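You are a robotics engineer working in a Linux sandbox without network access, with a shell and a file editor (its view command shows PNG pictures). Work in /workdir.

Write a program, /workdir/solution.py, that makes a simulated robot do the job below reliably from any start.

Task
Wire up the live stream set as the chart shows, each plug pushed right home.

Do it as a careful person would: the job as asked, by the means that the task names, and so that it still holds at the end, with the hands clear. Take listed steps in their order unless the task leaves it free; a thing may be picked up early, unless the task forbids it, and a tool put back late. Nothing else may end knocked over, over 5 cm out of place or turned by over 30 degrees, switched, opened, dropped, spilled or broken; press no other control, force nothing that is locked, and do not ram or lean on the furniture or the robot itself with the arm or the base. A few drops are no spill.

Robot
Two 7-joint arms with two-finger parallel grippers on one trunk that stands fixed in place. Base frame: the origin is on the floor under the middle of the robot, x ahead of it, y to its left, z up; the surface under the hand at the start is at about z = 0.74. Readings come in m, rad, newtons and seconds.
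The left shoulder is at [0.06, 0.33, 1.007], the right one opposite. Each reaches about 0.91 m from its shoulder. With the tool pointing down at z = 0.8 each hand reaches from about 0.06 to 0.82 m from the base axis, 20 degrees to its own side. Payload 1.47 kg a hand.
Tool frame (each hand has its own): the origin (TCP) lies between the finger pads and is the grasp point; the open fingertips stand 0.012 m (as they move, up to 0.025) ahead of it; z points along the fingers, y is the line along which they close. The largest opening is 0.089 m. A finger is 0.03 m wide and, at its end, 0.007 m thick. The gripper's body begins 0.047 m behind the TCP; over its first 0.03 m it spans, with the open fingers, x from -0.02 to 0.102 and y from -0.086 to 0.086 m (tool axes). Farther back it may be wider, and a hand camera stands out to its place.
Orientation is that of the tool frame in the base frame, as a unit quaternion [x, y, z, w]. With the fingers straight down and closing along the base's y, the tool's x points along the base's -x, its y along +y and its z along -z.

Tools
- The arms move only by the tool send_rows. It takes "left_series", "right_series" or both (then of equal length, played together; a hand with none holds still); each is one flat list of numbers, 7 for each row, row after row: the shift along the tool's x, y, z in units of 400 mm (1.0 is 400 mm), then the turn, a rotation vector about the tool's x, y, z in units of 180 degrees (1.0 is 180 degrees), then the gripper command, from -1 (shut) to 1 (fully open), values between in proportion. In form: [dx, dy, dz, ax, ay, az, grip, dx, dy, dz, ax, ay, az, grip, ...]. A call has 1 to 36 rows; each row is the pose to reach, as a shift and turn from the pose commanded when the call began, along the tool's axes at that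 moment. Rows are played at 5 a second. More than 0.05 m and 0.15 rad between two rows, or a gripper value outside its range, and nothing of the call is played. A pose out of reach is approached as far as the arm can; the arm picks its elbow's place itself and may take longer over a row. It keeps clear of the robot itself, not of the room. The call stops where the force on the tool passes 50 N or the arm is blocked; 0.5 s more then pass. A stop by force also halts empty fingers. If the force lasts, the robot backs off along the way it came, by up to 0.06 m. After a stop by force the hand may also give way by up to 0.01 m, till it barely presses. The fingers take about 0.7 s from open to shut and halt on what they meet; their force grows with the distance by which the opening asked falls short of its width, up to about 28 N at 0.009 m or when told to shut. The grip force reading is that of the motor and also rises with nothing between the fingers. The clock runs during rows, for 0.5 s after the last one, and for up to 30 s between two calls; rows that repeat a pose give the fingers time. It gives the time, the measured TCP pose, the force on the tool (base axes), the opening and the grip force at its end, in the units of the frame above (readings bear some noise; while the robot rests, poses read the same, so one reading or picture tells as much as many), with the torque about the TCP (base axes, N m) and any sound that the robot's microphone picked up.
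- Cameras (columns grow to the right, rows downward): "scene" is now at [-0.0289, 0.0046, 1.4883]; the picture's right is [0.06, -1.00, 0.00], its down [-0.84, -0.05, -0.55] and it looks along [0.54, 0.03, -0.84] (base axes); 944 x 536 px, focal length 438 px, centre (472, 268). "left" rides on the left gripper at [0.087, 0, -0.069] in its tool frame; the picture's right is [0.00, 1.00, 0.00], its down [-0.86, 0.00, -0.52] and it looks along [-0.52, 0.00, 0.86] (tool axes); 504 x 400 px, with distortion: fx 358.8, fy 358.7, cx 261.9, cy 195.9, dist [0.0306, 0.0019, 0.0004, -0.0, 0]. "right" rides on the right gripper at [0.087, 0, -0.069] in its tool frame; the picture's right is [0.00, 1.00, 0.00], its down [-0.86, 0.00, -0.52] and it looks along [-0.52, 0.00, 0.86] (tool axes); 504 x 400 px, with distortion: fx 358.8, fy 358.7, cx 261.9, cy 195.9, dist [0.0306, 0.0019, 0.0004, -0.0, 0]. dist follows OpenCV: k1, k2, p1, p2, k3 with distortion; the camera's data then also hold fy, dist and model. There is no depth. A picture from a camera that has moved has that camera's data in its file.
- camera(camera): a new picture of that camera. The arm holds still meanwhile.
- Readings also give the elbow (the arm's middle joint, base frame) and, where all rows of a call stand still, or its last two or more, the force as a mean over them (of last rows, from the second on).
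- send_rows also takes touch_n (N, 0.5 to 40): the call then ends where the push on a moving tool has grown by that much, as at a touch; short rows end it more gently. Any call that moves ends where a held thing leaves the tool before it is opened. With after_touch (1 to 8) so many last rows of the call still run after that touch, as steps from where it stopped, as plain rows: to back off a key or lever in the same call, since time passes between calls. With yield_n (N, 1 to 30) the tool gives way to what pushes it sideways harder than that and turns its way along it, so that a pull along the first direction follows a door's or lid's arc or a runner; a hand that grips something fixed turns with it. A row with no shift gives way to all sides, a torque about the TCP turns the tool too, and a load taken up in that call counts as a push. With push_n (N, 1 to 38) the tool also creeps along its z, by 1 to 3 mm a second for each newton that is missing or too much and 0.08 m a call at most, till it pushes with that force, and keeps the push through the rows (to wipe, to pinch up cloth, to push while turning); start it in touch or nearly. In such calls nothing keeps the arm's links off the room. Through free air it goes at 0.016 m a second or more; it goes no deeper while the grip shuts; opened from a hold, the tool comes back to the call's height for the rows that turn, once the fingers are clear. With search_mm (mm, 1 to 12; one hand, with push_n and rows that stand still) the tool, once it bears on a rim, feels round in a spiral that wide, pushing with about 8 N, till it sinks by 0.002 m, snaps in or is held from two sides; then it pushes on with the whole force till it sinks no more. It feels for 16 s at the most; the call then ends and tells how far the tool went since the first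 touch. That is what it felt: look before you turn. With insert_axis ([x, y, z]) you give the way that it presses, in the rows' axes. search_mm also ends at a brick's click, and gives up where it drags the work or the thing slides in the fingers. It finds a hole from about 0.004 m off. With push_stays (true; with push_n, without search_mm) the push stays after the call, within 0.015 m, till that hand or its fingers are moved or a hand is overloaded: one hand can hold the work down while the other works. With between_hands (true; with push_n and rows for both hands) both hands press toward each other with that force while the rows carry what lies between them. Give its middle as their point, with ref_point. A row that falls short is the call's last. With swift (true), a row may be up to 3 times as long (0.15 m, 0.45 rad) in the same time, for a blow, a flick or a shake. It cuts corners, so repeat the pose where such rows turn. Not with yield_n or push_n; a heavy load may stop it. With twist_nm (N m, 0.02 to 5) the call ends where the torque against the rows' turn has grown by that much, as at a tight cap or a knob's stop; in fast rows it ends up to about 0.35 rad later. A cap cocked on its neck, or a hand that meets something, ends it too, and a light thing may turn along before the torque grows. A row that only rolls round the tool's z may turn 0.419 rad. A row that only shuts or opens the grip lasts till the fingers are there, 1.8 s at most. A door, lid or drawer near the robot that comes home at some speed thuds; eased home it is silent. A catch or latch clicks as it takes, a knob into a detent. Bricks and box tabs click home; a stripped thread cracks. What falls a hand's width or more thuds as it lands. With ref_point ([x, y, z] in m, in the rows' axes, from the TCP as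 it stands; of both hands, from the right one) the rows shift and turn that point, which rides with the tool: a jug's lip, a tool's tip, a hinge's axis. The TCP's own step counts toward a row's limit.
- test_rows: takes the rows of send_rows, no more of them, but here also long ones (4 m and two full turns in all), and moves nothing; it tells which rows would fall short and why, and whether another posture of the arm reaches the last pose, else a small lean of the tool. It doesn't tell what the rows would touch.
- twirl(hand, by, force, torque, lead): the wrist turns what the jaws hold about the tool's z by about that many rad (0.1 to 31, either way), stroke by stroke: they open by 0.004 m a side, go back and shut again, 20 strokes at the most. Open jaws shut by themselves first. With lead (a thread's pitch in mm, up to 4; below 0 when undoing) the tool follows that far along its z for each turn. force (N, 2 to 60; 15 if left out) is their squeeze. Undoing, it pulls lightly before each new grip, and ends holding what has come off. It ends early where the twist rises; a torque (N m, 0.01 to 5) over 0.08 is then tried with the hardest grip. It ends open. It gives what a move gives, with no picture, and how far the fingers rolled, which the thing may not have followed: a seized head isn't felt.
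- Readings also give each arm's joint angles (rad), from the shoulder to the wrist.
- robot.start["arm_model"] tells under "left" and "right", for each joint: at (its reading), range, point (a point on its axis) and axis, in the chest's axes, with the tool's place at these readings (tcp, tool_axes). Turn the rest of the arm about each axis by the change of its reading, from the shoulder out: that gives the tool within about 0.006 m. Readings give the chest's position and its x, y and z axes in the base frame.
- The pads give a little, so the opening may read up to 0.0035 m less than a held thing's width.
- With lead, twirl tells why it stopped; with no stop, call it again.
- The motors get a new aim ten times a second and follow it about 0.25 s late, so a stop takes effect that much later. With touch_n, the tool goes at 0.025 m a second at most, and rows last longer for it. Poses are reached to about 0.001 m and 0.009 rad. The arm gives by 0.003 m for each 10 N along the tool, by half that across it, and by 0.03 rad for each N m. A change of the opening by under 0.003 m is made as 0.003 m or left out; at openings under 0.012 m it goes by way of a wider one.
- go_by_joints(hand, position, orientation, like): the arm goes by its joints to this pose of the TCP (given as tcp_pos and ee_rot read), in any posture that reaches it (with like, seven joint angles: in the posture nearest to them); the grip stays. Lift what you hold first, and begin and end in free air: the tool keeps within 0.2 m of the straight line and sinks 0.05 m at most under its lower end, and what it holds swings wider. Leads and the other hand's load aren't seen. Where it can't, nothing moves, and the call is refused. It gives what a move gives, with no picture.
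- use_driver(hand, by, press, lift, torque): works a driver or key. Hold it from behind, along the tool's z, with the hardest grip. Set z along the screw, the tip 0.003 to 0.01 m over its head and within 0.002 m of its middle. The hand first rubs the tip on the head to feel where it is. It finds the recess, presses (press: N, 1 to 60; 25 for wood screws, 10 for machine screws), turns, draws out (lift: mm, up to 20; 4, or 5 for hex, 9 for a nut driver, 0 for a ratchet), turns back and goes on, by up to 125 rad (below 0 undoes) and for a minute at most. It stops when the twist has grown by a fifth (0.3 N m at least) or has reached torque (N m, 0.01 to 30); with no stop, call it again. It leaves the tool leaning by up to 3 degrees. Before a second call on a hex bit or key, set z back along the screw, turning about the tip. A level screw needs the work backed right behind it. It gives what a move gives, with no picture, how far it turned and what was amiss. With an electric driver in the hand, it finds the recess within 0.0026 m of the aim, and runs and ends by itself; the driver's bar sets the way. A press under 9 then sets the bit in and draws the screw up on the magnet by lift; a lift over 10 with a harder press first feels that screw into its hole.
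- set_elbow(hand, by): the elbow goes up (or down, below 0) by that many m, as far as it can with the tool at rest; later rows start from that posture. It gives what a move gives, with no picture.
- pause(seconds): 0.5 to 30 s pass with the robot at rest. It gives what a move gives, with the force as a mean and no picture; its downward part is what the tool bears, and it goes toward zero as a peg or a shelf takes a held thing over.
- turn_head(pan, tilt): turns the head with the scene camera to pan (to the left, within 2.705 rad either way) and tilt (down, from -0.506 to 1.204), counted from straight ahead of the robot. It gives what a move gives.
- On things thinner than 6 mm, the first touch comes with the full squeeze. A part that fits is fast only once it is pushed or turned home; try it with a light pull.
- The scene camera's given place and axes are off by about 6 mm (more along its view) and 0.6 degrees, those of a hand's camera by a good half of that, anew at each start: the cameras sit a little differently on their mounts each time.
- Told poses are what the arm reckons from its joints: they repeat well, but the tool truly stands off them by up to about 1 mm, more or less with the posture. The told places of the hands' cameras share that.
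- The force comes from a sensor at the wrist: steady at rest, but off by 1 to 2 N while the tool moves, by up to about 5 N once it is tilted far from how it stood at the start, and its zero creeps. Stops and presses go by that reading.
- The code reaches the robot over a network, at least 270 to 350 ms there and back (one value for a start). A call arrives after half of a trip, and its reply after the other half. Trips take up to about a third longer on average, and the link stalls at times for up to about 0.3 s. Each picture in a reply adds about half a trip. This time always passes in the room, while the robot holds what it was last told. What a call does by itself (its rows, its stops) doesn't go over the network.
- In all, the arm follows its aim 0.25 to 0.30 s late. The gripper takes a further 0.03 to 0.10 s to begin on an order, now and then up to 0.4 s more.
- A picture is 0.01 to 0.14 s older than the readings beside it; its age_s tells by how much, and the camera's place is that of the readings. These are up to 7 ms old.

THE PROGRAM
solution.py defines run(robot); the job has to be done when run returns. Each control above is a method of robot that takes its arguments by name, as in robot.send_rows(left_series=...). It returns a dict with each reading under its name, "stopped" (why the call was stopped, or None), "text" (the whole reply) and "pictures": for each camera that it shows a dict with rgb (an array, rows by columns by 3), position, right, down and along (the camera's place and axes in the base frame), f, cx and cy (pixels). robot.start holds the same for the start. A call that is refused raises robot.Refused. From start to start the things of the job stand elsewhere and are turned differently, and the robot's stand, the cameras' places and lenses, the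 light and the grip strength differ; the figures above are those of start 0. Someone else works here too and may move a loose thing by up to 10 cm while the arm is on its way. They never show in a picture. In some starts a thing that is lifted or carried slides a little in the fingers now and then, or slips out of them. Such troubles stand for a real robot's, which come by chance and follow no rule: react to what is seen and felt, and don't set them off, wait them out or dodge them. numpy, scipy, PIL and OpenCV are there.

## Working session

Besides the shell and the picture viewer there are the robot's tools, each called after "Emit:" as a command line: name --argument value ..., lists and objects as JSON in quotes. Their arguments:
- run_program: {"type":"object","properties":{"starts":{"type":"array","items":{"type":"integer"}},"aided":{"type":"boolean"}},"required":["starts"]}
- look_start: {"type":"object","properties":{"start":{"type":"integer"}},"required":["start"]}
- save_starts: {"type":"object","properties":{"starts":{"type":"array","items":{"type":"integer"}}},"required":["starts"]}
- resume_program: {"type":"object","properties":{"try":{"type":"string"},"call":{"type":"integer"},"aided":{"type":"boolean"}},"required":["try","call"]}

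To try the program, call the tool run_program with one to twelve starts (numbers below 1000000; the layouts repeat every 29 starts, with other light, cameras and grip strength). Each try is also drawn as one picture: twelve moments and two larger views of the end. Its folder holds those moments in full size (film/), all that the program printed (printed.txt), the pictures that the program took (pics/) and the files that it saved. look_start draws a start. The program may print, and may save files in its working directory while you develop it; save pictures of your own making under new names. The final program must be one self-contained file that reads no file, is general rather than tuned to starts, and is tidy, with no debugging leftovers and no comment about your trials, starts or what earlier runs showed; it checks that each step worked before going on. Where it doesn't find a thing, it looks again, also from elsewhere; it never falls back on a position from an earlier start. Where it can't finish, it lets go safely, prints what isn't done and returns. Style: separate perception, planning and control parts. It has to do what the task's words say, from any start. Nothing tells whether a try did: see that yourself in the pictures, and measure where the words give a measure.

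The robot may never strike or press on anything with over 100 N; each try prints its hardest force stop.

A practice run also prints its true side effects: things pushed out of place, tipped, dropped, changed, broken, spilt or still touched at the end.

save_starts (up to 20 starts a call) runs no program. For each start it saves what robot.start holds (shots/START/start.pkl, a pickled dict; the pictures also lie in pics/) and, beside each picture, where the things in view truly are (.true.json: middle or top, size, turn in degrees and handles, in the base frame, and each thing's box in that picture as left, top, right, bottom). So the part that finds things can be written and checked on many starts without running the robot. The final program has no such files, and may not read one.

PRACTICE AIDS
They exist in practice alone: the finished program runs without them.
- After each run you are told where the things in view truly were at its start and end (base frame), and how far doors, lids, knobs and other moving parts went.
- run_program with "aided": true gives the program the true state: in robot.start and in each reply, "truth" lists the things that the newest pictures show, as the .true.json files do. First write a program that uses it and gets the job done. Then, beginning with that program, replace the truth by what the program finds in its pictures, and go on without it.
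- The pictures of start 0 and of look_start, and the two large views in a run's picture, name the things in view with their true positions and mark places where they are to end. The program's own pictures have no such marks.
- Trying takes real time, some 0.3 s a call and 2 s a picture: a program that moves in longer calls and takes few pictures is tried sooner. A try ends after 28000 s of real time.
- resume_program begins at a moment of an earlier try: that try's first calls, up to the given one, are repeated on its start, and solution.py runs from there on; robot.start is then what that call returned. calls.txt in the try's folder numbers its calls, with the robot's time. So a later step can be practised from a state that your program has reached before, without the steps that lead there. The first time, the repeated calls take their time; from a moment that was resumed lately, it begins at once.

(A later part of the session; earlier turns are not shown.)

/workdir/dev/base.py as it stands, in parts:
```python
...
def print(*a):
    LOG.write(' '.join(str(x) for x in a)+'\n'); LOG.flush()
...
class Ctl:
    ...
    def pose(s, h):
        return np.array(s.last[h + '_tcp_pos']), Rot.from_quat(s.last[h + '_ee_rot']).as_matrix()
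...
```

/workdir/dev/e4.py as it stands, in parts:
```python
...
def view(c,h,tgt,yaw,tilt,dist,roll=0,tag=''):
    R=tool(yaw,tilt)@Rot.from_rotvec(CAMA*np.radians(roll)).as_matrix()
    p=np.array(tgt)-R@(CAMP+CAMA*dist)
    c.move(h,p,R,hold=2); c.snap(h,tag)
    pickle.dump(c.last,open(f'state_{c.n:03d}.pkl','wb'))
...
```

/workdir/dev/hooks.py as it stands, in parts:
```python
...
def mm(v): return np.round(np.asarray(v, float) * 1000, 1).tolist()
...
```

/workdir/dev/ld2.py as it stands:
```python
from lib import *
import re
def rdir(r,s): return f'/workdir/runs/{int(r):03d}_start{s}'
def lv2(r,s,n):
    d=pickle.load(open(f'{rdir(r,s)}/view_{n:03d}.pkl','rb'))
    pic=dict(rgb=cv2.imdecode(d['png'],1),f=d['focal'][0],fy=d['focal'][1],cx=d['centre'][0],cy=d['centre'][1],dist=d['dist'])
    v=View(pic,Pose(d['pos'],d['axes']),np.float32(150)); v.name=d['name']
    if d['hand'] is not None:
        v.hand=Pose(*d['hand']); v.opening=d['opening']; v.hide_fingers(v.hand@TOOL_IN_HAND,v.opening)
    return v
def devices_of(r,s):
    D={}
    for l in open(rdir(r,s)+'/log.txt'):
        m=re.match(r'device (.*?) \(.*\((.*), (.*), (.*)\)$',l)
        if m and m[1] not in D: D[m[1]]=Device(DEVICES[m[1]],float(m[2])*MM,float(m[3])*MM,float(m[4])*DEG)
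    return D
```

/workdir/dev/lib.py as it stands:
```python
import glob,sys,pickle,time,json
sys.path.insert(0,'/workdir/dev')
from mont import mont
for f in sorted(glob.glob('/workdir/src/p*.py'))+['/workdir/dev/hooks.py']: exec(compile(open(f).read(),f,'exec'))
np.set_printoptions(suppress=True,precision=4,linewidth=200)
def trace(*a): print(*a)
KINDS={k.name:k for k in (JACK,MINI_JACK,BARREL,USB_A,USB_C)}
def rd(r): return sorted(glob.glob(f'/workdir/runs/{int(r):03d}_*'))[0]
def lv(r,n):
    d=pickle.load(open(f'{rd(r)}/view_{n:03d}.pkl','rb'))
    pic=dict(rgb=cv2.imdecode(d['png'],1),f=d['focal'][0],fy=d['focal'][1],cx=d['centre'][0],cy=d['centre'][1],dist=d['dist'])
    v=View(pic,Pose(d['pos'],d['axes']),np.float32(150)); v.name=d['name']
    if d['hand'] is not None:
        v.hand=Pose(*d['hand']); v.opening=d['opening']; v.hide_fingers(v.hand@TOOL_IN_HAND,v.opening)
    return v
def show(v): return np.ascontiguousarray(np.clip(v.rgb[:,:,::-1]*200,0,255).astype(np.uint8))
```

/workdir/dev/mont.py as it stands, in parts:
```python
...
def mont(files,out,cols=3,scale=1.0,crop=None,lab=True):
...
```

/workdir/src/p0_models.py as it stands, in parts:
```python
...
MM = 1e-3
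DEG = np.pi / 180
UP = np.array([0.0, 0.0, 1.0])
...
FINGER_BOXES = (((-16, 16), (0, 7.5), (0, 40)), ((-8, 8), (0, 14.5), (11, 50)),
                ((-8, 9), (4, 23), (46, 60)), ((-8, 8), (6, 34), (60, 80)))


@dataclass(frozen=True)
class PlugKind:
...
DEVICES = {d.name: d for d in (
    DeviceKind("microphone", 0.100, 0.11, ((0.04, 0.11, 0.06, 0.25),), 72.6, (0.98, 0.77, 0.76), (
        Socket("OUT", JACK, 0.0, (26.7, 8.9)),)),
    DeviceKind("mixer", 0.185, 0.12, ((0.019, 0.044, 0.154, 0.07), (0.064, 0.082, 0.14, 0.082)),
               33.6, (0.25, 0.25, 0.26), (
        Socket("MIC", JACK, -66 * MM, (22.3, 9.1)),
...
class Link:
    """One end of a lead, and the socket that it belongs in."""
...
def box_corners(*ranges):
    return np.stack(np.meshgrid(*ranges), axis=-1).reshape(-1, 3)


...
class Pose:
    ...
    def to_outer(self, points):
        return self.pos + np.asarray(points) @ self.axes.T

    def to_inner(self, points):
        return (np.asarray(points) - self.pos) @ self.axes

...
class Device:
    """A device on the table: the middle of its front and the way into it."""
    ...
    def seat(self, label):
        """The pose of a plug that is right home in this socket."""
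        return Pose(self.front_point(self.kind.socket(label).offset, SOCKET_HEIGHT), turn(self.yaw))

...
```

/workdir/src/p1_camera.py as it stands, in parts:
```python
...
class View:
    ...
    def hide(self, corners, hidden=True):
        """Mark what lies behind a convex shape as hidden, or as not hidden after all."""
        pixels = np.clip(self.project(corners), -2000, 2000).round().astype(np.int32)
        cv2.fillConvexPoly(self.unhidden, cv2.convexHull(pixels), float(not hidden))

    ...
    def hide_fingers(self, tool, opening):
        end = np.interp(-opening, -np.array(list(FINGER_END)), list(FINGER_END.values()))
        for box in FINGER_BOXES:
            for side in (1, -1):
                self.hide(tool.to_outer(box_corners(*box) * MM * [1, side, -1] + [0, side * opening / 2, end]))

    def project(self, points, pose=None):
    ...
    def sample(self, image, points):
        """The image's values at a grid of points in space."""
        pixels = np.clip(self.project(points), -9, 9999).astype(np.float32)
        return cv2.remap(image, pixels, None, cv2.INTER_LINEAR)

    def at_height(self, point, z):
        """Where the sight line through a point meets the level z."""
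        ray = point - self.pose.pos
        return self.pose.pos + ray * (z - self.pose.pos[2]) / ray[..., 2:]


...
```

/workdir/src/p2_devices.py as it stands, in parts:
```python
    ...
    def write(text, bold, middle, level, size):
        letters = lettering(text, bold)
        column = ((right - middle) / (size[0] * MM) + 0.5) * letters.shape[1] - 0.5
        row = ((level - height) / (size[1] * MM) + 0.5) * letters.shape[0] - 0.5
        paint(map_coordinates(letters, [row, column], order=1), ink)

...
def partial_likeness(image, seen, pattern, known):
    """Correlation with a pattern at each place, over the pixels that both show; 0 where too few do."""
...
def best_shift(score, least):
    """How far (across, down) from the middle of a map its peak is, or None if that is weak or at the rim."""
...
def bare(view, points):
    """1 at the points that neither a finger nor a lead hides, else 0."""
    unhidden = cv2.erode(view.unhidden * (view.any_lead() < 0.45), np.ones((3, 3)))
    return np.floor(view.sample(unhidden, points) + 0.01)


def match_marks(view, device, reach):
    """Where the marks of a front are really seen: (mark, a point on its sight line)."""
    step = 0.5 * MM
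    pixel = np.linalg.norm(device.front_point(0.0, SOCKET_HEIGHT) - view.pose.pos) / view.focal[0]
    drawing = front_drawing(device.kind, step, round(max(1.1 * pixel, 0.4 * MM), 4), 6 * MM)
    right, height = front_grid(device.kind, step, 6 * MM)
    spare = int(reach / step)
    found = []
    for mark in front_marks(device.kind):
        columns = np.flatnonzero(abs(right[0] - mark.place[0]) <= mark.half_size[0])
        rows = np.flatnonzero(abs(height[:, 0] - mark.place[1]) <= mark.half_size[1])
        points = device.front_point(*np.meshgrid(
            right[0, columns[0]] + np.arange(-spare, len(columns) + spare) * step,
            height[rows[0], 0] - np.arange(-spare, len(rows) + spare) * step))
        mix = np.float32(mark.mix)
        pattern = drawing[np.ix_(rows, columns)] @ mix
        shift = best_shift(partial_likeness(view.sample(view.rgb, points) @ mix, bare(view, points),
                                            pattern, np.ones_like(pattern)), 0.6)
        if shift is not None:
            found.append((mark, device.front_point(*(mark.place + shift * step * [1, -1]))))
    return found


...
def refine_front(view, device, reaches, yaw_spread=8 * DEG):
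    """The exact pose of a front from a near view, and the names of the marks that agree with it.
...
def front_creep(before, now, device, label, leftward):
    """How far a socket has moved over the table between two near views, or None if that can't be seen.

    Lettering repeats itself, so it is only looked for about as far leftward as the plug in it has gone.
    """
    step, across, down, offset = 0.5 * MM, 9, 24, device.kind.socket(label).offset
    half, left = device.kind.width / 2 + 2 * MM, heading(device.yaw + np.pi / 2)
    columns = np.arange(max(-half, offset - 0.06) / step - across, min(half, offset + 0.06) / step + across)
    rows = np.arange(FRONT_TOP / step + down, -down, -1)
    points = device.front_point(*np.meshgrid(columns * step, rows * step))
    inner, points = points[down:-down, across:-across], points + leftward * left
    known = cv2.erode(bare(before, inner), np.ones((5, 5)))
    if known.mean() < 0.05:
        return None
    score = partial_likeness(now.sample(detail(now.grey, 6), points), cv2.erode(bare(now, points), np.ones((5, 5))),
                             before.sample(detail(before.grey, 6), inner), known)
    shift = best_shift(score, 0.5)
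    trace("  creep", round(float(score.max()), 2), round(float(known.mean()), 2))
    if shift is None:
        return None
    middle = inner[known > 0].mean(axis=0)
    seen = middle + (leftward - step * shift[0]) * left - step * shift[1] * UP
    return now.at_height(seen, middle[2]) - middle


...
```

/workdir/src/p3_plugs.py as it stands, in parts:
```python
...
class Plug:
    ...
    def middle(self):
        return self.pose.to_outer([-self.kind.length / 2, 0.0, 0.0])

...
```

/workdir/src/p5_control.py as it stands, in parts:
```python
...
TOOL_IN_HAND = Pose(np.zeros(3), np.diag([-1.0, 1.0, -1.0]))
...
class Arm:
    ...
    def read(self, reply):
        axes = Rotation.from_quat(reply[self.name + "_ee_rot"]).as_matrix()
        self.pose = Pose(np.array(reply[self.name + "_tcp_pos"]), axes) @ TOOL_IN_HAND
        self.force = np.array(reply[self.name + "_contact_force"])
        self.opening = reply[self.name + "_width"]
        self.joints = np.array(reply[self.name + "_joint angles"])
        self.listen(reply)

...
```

View /workdir/v/b.png

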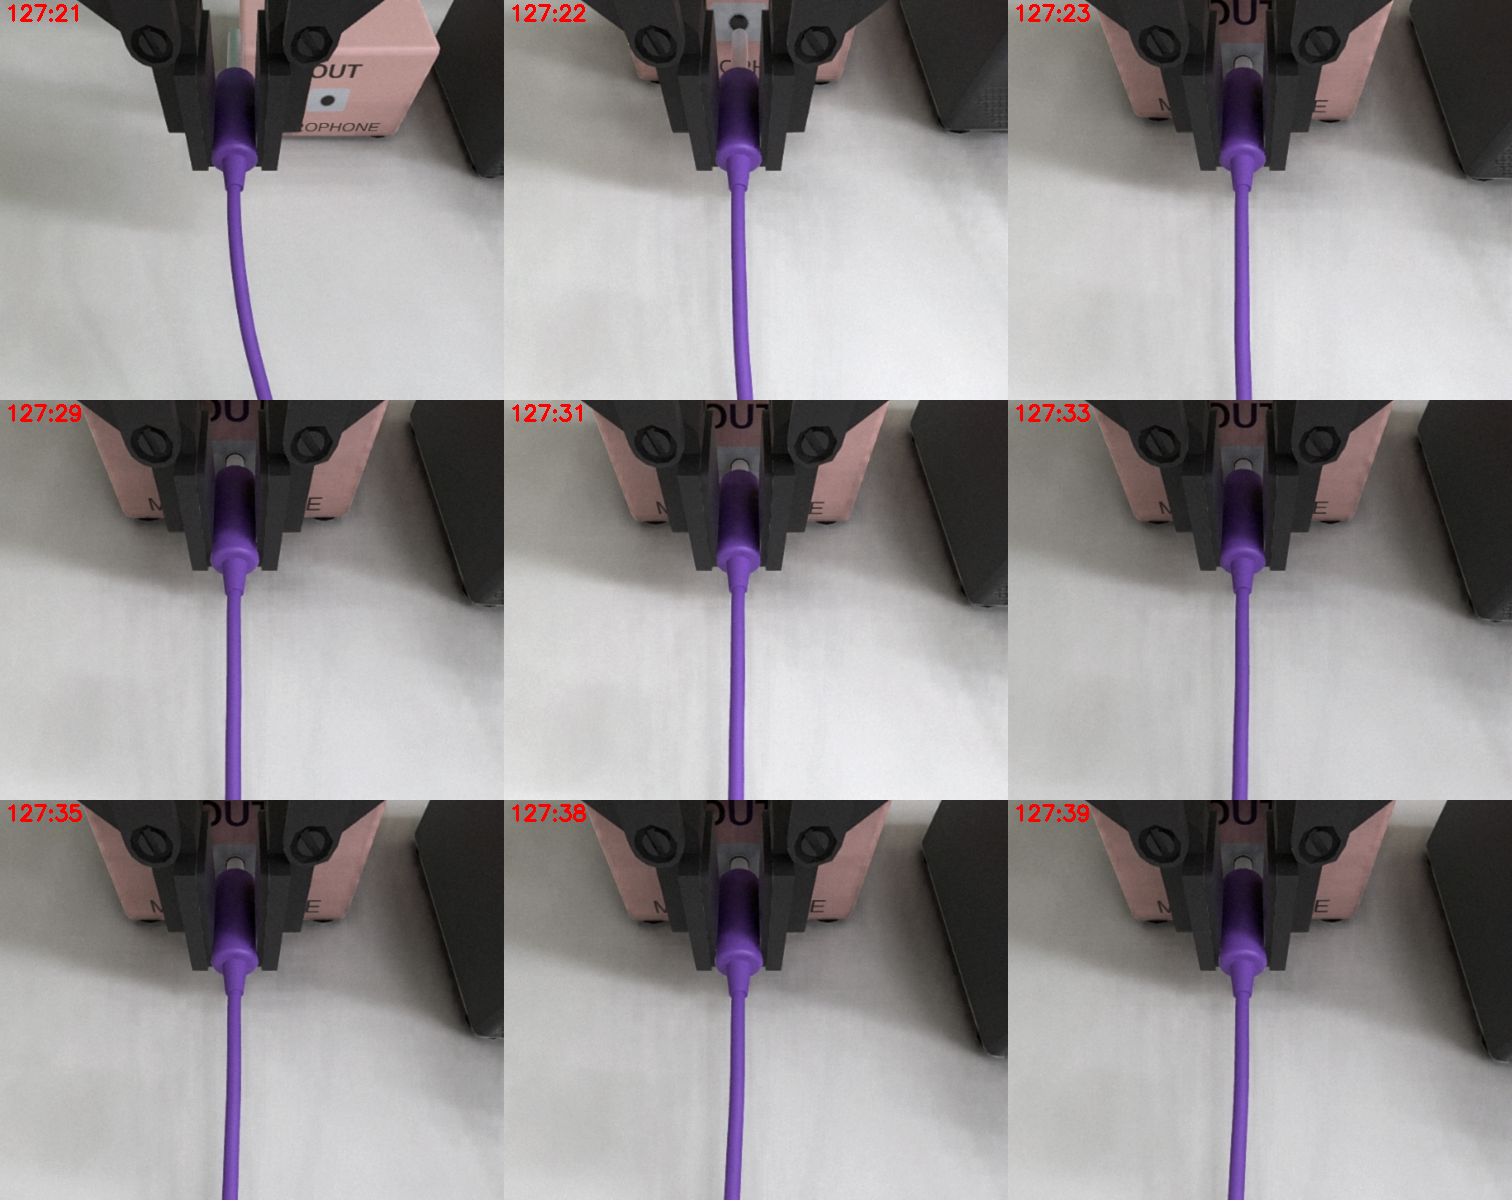

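```bash
cd /workdir/dev; cat > t35.py <<'EOF'
from ld2 import *
import builtins
def cases(r,s):
    L=open(rdir(r,s)+'/log.txt').read().splitlines(); out=[]; ref=None; n=0; link=None; D=None; pend=False
    for l in L:
        m=re.match(r'\s+view (\d+)',l)
        if m:
            n=int(m[1])
            if pend: ref=(n,D); pend=False
        m=re.match(r'(?:NEXT|inspect) (\w+) lead to (microphone|mixer|charger|phone dock|ring light) (\w+)',l)
        if m: link=Link(*m.groups()); insp=l.startswith('inspect')
        m=re.match(r'(?:  sight|inspect).*\(.*\((.*), (.*), (.*)\)$',l)
        if m: D=Device(DEVICES[link.device],float(m[1])*MM,float(m[2])*MM,float(m[3])*DEG)
        if l.startswith('  touch'): ref=(n,D)
        if l.startswith('  width') and insp: pend=True
        if l.startswith('  hold '): ref=None
        if l.startswith('  watch') and ref: out.append((link,ref,n,l))
    return out
SC=[]
def trace(*a):
    if a[0]=='  creep': SC.append(a[1])
import lib; lib.trace=trace
if __name__=='__main__':
  for a in sys.argv[2:]:
    r,s=map(int,a.split(':')); last=None
    for link,(rn,D),n,l in cases(r,s):
        if sys.argv[1] not in str(link): continue
        b,v=lv2(r,s,rn),lv2(r,s,n)
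        left=D.seat(link.label).to_inner(v.hand.to_outer([0.02,0,-0.02]))[1]
        SC.clear(); c=front_creep(b,v,D,link.label,left)
        if last!=rn: print('\n',a,link,end=': ')
        last=rn; old=re.search(r'creep (\[.*?\]|False)',l)[1]
        print(SC and SC[0], None if c is None else mm(c[:2]),'old',old,'*' if 'snap True' in l else '',end=' | ')
  print()
EOF
python3 t35.py microphone 26:127 26:122 25:63 25:53 25:32 25:57
cd ..; python3 - <<'EOF'
p='src/p2_devices.py'; s=open(p).read()
old=s[s.index("    known = cv2.erode(bare(before, inner)"):s.index("    shift = best_shift(score, 0.5)")]
new='''    (pattern, known), (image, seen) = bare_detail(before, inner), bare_detail(now, points)
    if known.mean() < 0.05:
        return None
    score = partial_likeness(image, seen, pattern, known)
'''
s=s.replace(old,new)
s=s.replace('''def match_marks(''','''def bare_detail(view, points):
    """What a view shows at a grid of points, less the slow shading of the bare ones; and which ones are bare."""
    known = cv2.erode(bare(view, points), np.ones((5, 5)))
    image = np.log(view.sample(view.grey, points) + 0.15)
    shading, weight = (cv2.GaussianBlur(values, (0, 0), 6) for values in (image * known, known))
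    return image - shading / (weight + 1e-6), known


def match_marks(''')
s=s.replace('''    seen = middle + (leftward - step * shift[0]) * left - step * shift[1] * UP
    return now.at_height(seen, middle[2]) - middle''','''    found = middle + (leftward - step * shift[0]) * left - step * shift[1] * UP
    return now.at_height(found, middle[2]) - middle''')
open(p,'w').write(s)
EOF
cd dev; python3 t35.py microphone 26:127 26:122 25:63 25:53 25:32 25:57
```

```text
 26:127 purple lead to microphone OUT: 0.26 None old False  | 0.29 None old False  | 0.23 None old False  | 0.18 None old False  | 0.23 None old False  | 0.3 None old False  | 0.26 None old False  | 
 26:127 purple lead to microphone OUT: 0.65 [2.7, 1.6] old [3.0, 1.6]  | 0.45 None old False  | 0.33 None old False  | 0.34 None old False  | 0.27 None old False  | 0.13 None old False  | 0.09 None old False  | 0.13 None old False  | 
 26:127 purple lead to microphone OUT: 0.59 [2.7, 0.6] old [2.7, 0.6]  | 0.54 [5.5, -2.1] old [5.5, -2.1]  | 0.44 None old False  | 0.37 None old False  | 0.1 None old False  | 0.11 None old False  | 0.12 None old False  | 
 26:127 purple lead to microphone OUT: 0.46 None old False  | 0.42 None old False  | 0.34 None old False  | 0.27 None old False  | 0.21 None old False  | 0.07 None old False  | 
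 26:127 purple lead to microphone OUT: 0.52 [4.3, 1.8] old [4.2, 1.8]  | 0.47 None old False  | 0.32 None old False  | 0.32 None old False * | 
 26:122 purple lead to microphone OUT: 0.37 None old False  | 0.38 None old False  | 0.38 None old False  | 0.39 None old False  | 0.3 None old False  | 0.3 None old False * | 
 25:63 purple lead to microphone OUT: 0.32 None old False  | 0.3 None old False  | 0.28 None old False  | 0.25 None old False  | 0.25 None old False * | 
 25:53 purple lead to microphone OUT: 0.3 None old False  | 0.3 None old False  | 0.4 None old False  | 0.4 None old False  | 0.29 None old False * | 
 25:32 purple lead to microphone OUT: 0.56 [1.1, -0.1] old [1.1, -0.1]  | 0.6 [0.7, -0.3] old [0.9, -0.4]  | 0.47 None old False  | 0.43 None old False * | 
 25:57 purple lead to microphone OUT: 0.31 None old False  | 0.31 None old False * | 

 26:127 purple lead to microphone OUT: 0.16 None old False  | 0.23 None old False  | 0.23 None old False  | 0.21 None old False  | 0.25 None old False  | 0.28 None old False  | 0.3 None old False  | 
 26:127 purple lead to microphone OUT: 0.64 [2.9, 1.4] old [3.0, 1.6]  | 0.42 None old False  | 0.38 None old False  | 0.37 None old False  | 0.42 None old False  | 0.38 None old False  | 0.23 None old False  | 0.18 None old False  | 
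 26:127 purple lead to microphone OUT: 0.58 [2.7, 0.6] old [2.7, 0.6]  | 0.51 [5.5, -2.1] old [5.5, -2.1]  | 0.44 None old False  | 0.38 None old False  | 0.14 None old False  | 0.1 None old False  | 0.11 None old False  | 
 26:127 purple lead to microphone OUT: 0.48 None old False  | 0.38 None old False  | 0.39 None old False  | 0.36 None old False  | 0.31 None old False  | 0.16 None old False  | 
 26:127 purple lead to microphone OUT: 0.51 [4.5, 1.5] old [4.2, 1.8]  | 0.51 [4.9, 3.0] old False  | 0.36 None old False  | 0.38 None old False * | 
 26:122 purple lead to microphone OUT: 0.27 None old False  | 0.29 None old False  | 0.31 None old False  | 0.32 None old False  | 0.21 None old False  | 0.24 None old False * | 
 25:63 purple lead to microphone OUT: 0.21 None old False  | 0.17 None old False  | 0.12 None old False  | 0.24 None old False  | 0.21 None old False * | 
 25:53 purple lead to microphone OUT: 0.27 None old False  | 0.28 None old False  | 0.41 None old False  | 0.44 None old False  | 0.36 None old False * | 
 25:32 purple lead to microphone OUT: 0.37 None old [1.1, -0.1]  | 0.43 None old [0.9, -0.4]  | 0.29 None old False  | 0.24 None old False * | 
 25:57 purple lead to microphone OUT: 0.21 None old False  | 0.2 None old False * | 
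```

```bash
cd /workdir/dev; cat > t36.py <<'EOF'
from t35 import *
ims=[]
for n in (22,23,29,33):
    v=lv2(26,127,n); im=show(v); m=(v.unhidden<0.5)
    e=cv2.morphologyEx(m.astype(np.uint8),cv2.MORPH_GRADIENT,np.ones((2,2)))>0
    im=np.clip(im*1.6,0,255).astype(np.uint8); im[e]=(0,255,0); ims.append(cv2.resize(im[::-1,::-1][:200,80:400],None,fx=2.4,fy=2.4))
mont(ims,'../v/b.png',2,1.0)
EOF
python3 t36.py
```

```text
(no output)
```

View /workdir/v/b.png

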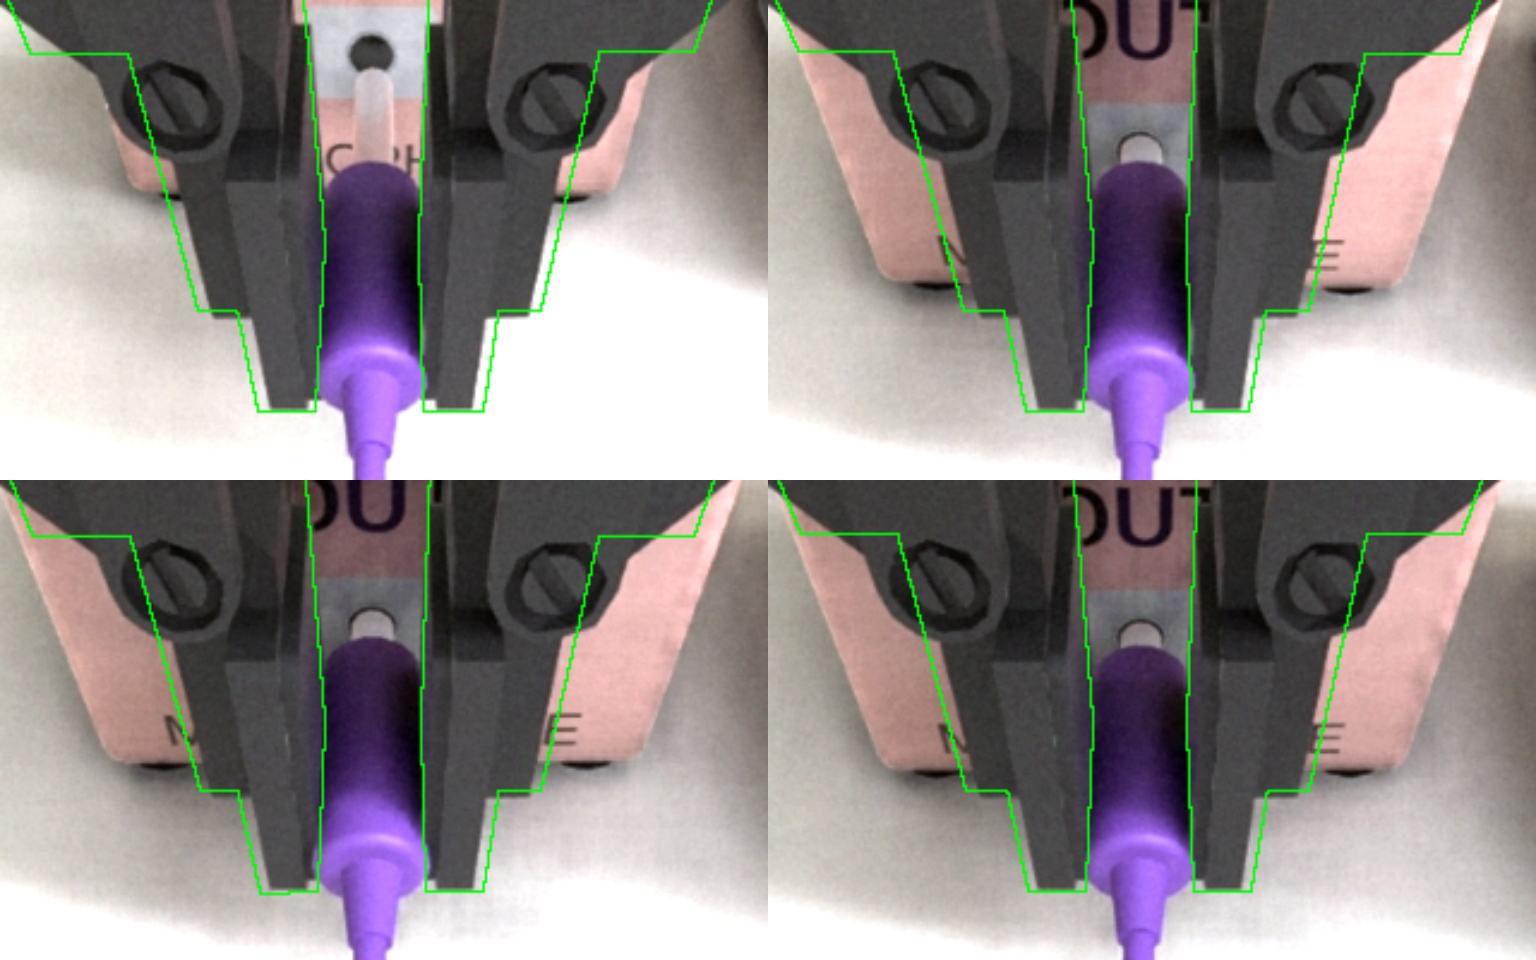

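```bash
cd /workdir; python3 - <<'EOF'
p='src/p0_models.py'; s=open(p).read()
s=s.replace('''                ((-8, 9), (4, 23), (46, 60)), ((-8, 8), (6, 34), (60, 80)))
''','''                ((-8, 9), (4, 23), (46, 60)), ((-8, 8), (6, 34), (60, 80)))
# The outline of a finger's linkage, as its camera sees it; measured in the same way.
LINKAGE_OUTLINE = ((9, 6, 33), (9, 16, 33), (9, 20, 39), (9, 21, 49), (9, 29, 62), (9, 6, 62))
''')
open(p,'w').write(s)
p='src/p1_camera.py'; s=open(p).read()
s=s.replace('''        for box in FINGER_BOXES:
            for side in (1, -1):
                self.hide(tool.to_outer(box_corners(*box) * MM * [1, side, -1] + [0, side * opening / 2, end]))
''','''        for corners, side in product((LINKAGE_OUTLINE, *(box_corners(*box) for box in FINGER_BOXES)), (1, -1)):
            self.hide(tool.to_outer(np.multiply(corners, [1, side, -1]) * MM + [0, side * opening / 2, end]))
''')
open(p,'w').write(s)
EOF
cd dev; python3 t36.py; python3 - <<'EOF'
from t35 import *
v=lv2(26,127,23)
# unproject picked outline pixels onto the plane x=9mm of the tool frame
tool=v.hand@TOOL_IN_HAND; end=22.5e-3
for (u,w) in [(1500,0),(1400,70),(1380,115),(1362,145),(1330,160),(1322,190),(1300,320),(770,15),(865,72),(882,122),(900,148),(940,165),(980,320)]:
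    x=(u-768)/2.4+80; y=w/2.4
    px=np.array([503-x,399-y]); ray=np.r_[(px-v.centre)/v.focal,1]; r2=ray[:2]@ray[:2]; ray[:2]/=1+v.distortion[0]*r2
    o=tool.to_inner(v.pose.pos); d=tool.axes.T@v.pose.axes@ray
    p=o+d*(0.009-o[0])/d[0]
    print((u,w),'out',round((abs(p[1])-v.opening/2)*1e3,1),'back',round((end-p[2])*1e3,1))
EOF
```

```text
(1500, 0) out 24.9 back 50.7
(1400, 70) out 17.9 back 44.4
(1380, 115) out 17.1 back 39.7
(1362, 145) out 16.1 back 36.2
(1330, 160) out 13.1 back 34.5
(1322, 190) out 12.9 back 30.6
(1300, 320) out 13.6 back 10.2
(770, 15) out 24.3 back 49.4
(865, 72) out 17.5 back 44.1
(882, 122) out 17.4 back 38.8
(900, 148) out 16.4 back 35.8
(940, 165) out 12.7 back 33.8
(980, 320) out 12.7 back 10.2
```

View /workdir/v/b.png

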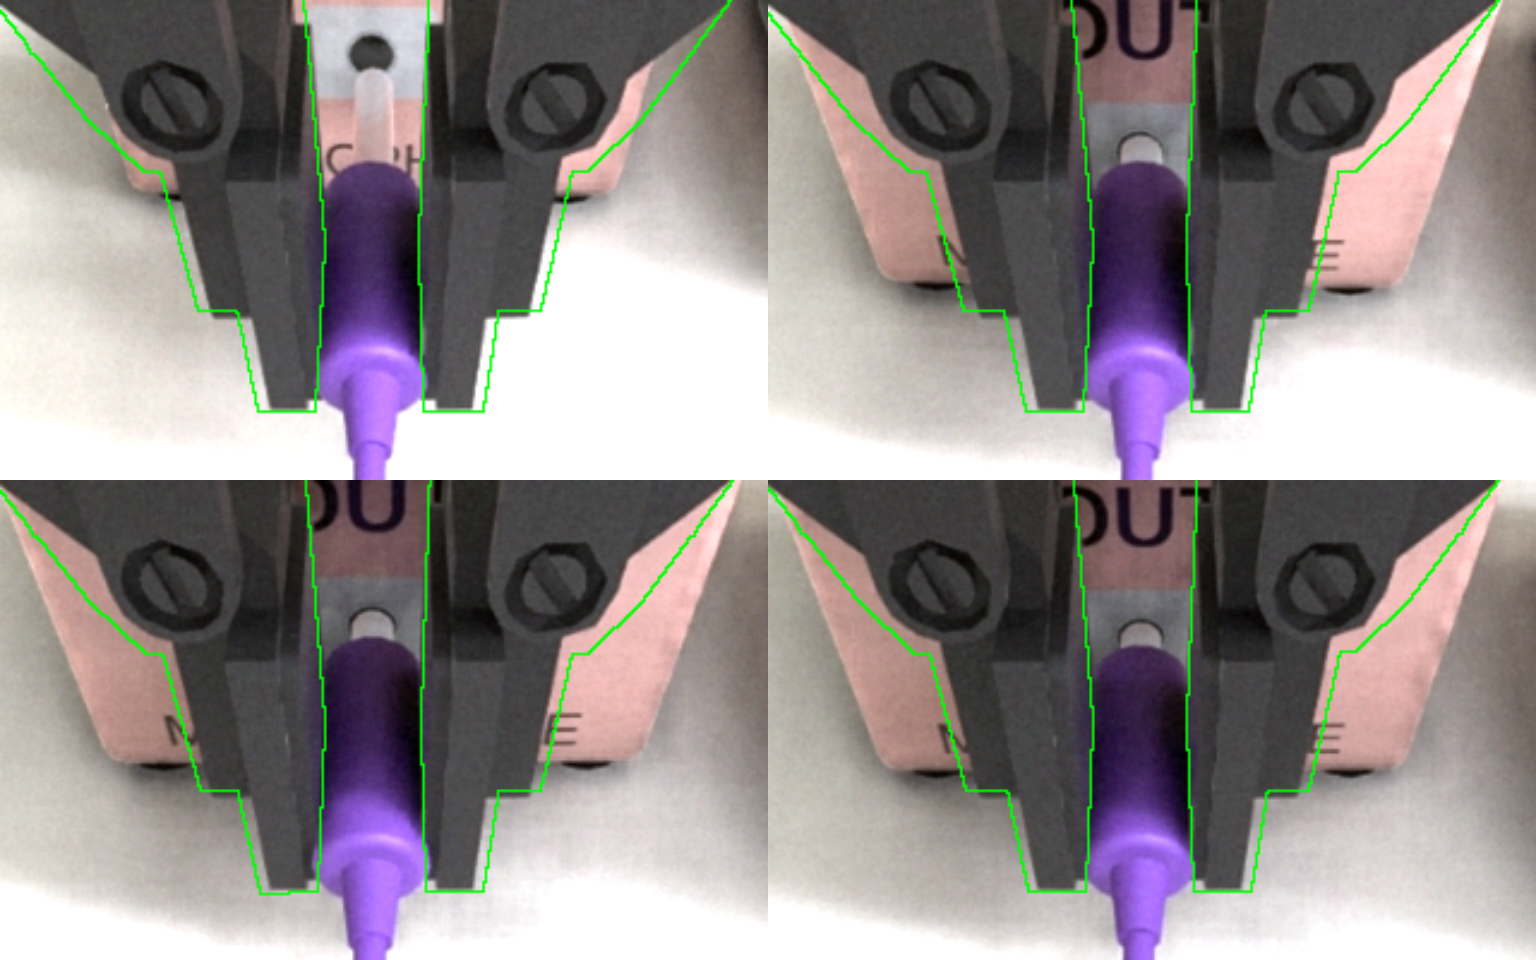

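```bash
cd /workdir; sed -i 's/^LINKAGE_OUTLINE = .*/LINKAGE_OUTLINE = ((9, 6, 33), (9, 16, 34), (9, 19, 39), (9, 26, 50), (9, 6, 50))/' src/p0_models.py; cd dev; cat > t37.py <<'EOF'
from t35 import *
for a in sys.argv[2:]:
    r,s=map(int,a.split(':')); last=None
    for link,(rn,D),n,l in cases(r,s):
        if sys.argv[1] not in str(link): continue
        b,v=lv2(r,s,rn),lv2(r,s,n)
        if last!=rn: print('\n',a,link,end=': '); pv,pD=b,D
        last=rn
        lf=lambda D: D.seat(link.label).to_inner(v.hand.to_outer([0.02,0,-0.02]))[1]
        SC.clear(); c=front_creep(b,v,D,link.label,lf(D)); s1=SC and SC[0]
        SC.clear(); c2=front_creep(pv,v,pD,link.label,lf(pD)); s2=SC and SC[0]; how=''
        if c2 is not None: pD=replace(pD,x=pD.x+c2[0],y=pD.y+c2[1])
        else:
            d,_=refine_front(v,pD,(4*MM,2.5*MM),1*DEG); how='R' if d else 'X'; pD=d or pD
        pv=v
        print(s1, None if c is None else mm(c[:2]),'ch',s2,how,mm([pD.x-D.x,pD.y-D.y]),'*' if 'snap True' in l else '',end='| ')
print()
EOF
python3 t37.py microphone 26:127 26:122 25:63 25:53 25:32 25:57 26:128 26:131;  python3 t37.py '' 25:63 26:122
```

```text
 26:127 purple lead to microphone OUT: 0.31 None ch 0.31 R [1.3, 0.1] | 0.36 None ch 0.82  [1.6, 0.7] | 0.29 None ch 0.78  [3.8, 1.2] | 0.31 None ch 0.64  [5.3, 1.8] | 0.24 None ch 0.77  [6.7, 1.8] | 0.31 None ch 0.67  [9.9, 3.2] | 0.17 None ch 0.61  [13.8, 3.1] | 
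 26:127 purple lead to microphone OUT: 0.53 [2.9, 1.7] ch 0.53  [2.9, 1.7] | 0.33 None ch 0.51  [5.6, 2.9] | 0.37 None ch 0.5 X [5.6, 2.9] | 0.38 None ch 0.6  [8.4, 3.9] | 0.17 None ch 0.63  [10.9, 4.1] | 0.15 None ch 0.67  [13.3, 4.4] | 0.2 None ch 0.74  [14.9, 4.8] | 0.23 None ch 0.75  [16.6, 5.2] | 
 26:127 purple lead to microphone OUT: 0.5 [2.6, -0.8] ch 0.5  [2.6, -0.8] | 0.66 [5.3, -1.9] ch 0.67  [4.7, -1.2] | 0.42 None ch 0.58  [8.5, -1.8] | 0.24 None ch 0.59  [13.2, -2.6] | 0.1 None ch 0.45 X [13.2, -2.6] | 0.12 None ch 0.54 X [13.2, -2.6] | 0.1 None ch 0.75  [16.0, -2.9] | 
 26:127 purple lead to microphone OUT: 0.48 None ch 0.48 X [0.0, 0.0] | 0.47 None ch 0.74  [2.2, -0.2] | 0.33 None ch 0.66  [5.1, -0.8] | 0.19 None ch 0.54  [9.6, -1.9] | 0.08 None ch 0.59  [12.4, -2.2] | 0.09 None ch 0.5 X [12.4, -2.2] | 
 26:127 purple lead to microphone OUT: 0.48 None ch 0.48 X [0.0, 0.0] | 0.37 None ch 0.79  [0.6, -0.2] | 0.37 None ch 0.78  [1.2, 0.3] | 0.36 None ch 0.86  [1.8, 0.0] *| 
 26:122 purple lead to microphone OUT: 0.71 [-0.4, 0.3] ch 0.71  [-0.4, 0.3] | 0.67 [1.0, 0.2] ch 0.9  [0.2, 0.2] | 0.58 [1.8, 0.7] ch 0.88  [0.9, 0.4] | 0.49 None ch 0.86  [2.6, 1.1] | 0.46 None ch 0.81  [3.0, 1.1] | 0.46 None ch 0.87  [2.6, 1.1] *| 
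 25:63 purple lead to microphone OUT: 0.28 None ch 0.28 R [1.4, 0.0] | 0.38 None ch 0.78  [1.7, 0.1] | 0.47 None ch 0.7  [2.7, 0.9] | 0.14 None ch 0.78  [3.9, 1.8] | 0.19 None ch 0.81  [4.6, 2.4] *| 
 25:53 purple lead to microphone OUT: 0.31 None ch 0.31 R [1.1, 0.0] | 0.38 None ch 0.91  [1.1, 0.1] | 0.65 [1.1, 1.3] ch 0.84  [1.7, 0.8] | 0.5 [3.1, 2.1] ch 0.78  [2.8, 1.9] | 0.31 None ch 0.82  [3.1, 2.4] *| 
 25:32 purple lead to microphone OUT: 0.36 None ch 0.36 R [0.9, -0.5] | 0.63 [0.4, -0.5] ch 0.89  [0.9, -0.7] | 0.52 [2.0, -1.4] ch 0.79  [2.7, -0.6] | 0.33 None ch 0.86  [2.7, -0.7] *| 
 25:57 purple lead to microphone OUT: 0.32 None ch 0.32 R [1.5, -0.1] | 0.25 None ch 0.82  [1.5, 0.1] *| 
 26:128 purple lead to microphone OUT: 0.61 [0.9, 0.2] ch 0.61  [0.9, 0.2] | 0.59 [0.6, 0.1] ch 0.89  [0.7, 0.5] *| 
 26:131 purple lead to microphone OUT: 0.75 [0.1, -0.4] ch 0.75  [0.1, -0.4] | 0.64 [0.4, -0.1] ch 0.91  [0.2, -0.2] *| 

 25:63 purple lead to mixer MIC: 0.89 [1.4, 0.2] ch 0.89  [1.4, 0.2] | 0.92 [0.9, 0.2] ch 0.94  [0.9, 0.3] *| 
 25:63 purple lead to microphone OUT: 0.28 None ch 0.28 R [1.4, 0.0] | 0.38 None ch 0.78  [1.7, 0.1] | 0.47 None ch 0.7  [2.7, 0.9] | 0.14 None ch 0.78  [3.9, 1.8] | 0.19 None ch 0.81  [4.6, 2.4] *| 
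 25:63 red lead to charger SOUND: 0.86 [0.2, -0.1] ch 0.86  [0.2, -0.1] | 0.89 [0.7, -0.2] ch 0.89  [0.6, -0.2] *| 
 25:63 red lead to mixer POWER: 0.92 [0.4, 0.0] ch 0.92  [0.4, 0.0] | 0.88 [0.8, -0.0] ch 0.92  [0.8, 0.0] | 0.8 [1.3, 0.0] ch 0.92  [1.3, 0.1] | 0.77 [1.7, -0.2] ch 0.94  [1.7, 0.1] *| 
 25:63 blue lead to phone dock POWER: 0.89 [0.5, 0.3] ch 0.89  [0.5, 0.3] *| 
 25:63 blue lead to charger PHONE: 0.82 [0.6, 0.1] ch 0.82  [0.6, 0.1] | 0.8 [0.8, 0.2] ch 0.89  [0.8, 0.1] *| 
 25:63 yellow lead to charger LAMP: 0.83 [0.7, -0.9] ch 0.83  [0.7, -0.9] *| 
 25:63 yellow lead to ring light POWER: 0.81 [0.5, -0.0] ch 0.81  [0.5, -0.0] *| 
 25:63 green lead to mixer LIVE: 0.3 None ch 0.3 R [2.1, -0.4] | 0.35 None ch 0.88  [3.8, -1.8] | 0.27 None ch 0.92  [5.1, -2.4] | 
 25:63 green lead to mixer LIVE: 0.78 [3.8, -0.2] ch 0.78  [3.8, -0.2] *| 
 25:63 green lead to phone dock AUDIO: 0.88 [0.6, 0.0] ch 0.88  [0.6, 0.0] | 0.69 [2.6, 2.2] ch 0.74  [2.1, 2.3] | 0.59 [4.3, 3.3] ch 0.82  [2.9, 3.5] | 0.65 [6.9, 4.3] ch 0.76  [5.0, 4.7] | 0.44 None ch 0.64  [7.5, 7.1] | 
 25:63 green lead to phone dock AUDIO: 0.82 [1.2, 2.3] ch 0.82  [1.2, 2.3] *| 
 26:122 purple lead to mixer MIC: 0.86 [0.4, 0.1] ch 0.86  [0.4, 0.1] | 0.91 [1.2, 0.2] ch 0.94  [1.1, 0.1] | 0.9 [1.1, 0.2] ch 0.94  [0.8, 0.2] | 0.9 [1.2, -0.1] ch 0.91  [1.0, -0.1] *| 
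 26:122 purple lead to microphone OUT: 0.71 [-0.4, 0.3] ch 0.71  [-0.4, 0.3] | 0.67 [1.0, 0.2] ch 0.9  [0.2, 0.2] | 0.58 [1.8, 0.7] ch 0.88  [0.9, 0.4] | 0.49 None ch 0.86  [2.6, 1.1] | 0.46 None ch 0.81  [3.0, 1.1] | 0.46 None ch 0.87  [2.6, 1.1] *| 
 26:122 blue lead to charger PHONE: 0.9 [0.2, -0.1] ch 0.9  [0.2, -0.1] | 0.93 [-0.0, -0.1] ch 0.93  [0.0, -0.1] *| 
 26:122 blue lead to phone dock POWER: 0.93 [0.2, 0.0] ch 0.93  [0.2, 0.0] | 0.89 [0.7, 0.1] ch 0.91  [0.7, 0.1] | 0.89 [1.8, -0.8] ch 0.92  [1.7, -0.8] *| 
 26:122 yellow lead to charger LAMP: 0.88 [0.5, 0.2] ch 0.88  [0.5, 0.2] *| 
 26:122 yellow lead to ring light POWER: 0.59 [-0.1, 0.8] ch 0.59  [-0.1, 0.8] | 0.58 [11.3, 0.1] ch 0.83  [-0.1, 1.1] *| 
 26:122 green lead to phone dock AUDIO: 0.83 [0.1, -0.1] ch 0.83  [0.1, -0.1] | 0.84 [0.1, 0.4] ch 0.93  [-0.0, 0.4] *| 
 26:122 red lead to charger SOUND: 0.05 None ch 0.05 R [-0.0, 0.4] | 0.09 None ch 0.91  [0.0, 0.6] *| 
 26:122 red lead to mixer POWER: 0.94 [-0.1, -0.3] ch 0.94  [-0.1, -0.3] | 0.94 [0.0, -0.0] ch 0.96  [0.0, -0.0] | 0.94 [-0.1, -0.0] ch 0.97  [-0.1, -0.0] *| 
 26:122 green lead to mixer LIVE: 0.77 [0.4, 0.1] ch 0.77  [0.4, 0.1] | 0.78 [1.4, -1.6] ch 0.88  [1.0, -1.5] | 0.77 [1.6, -1.3] ch 0.91  [1.4, -1.2] *| 
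```

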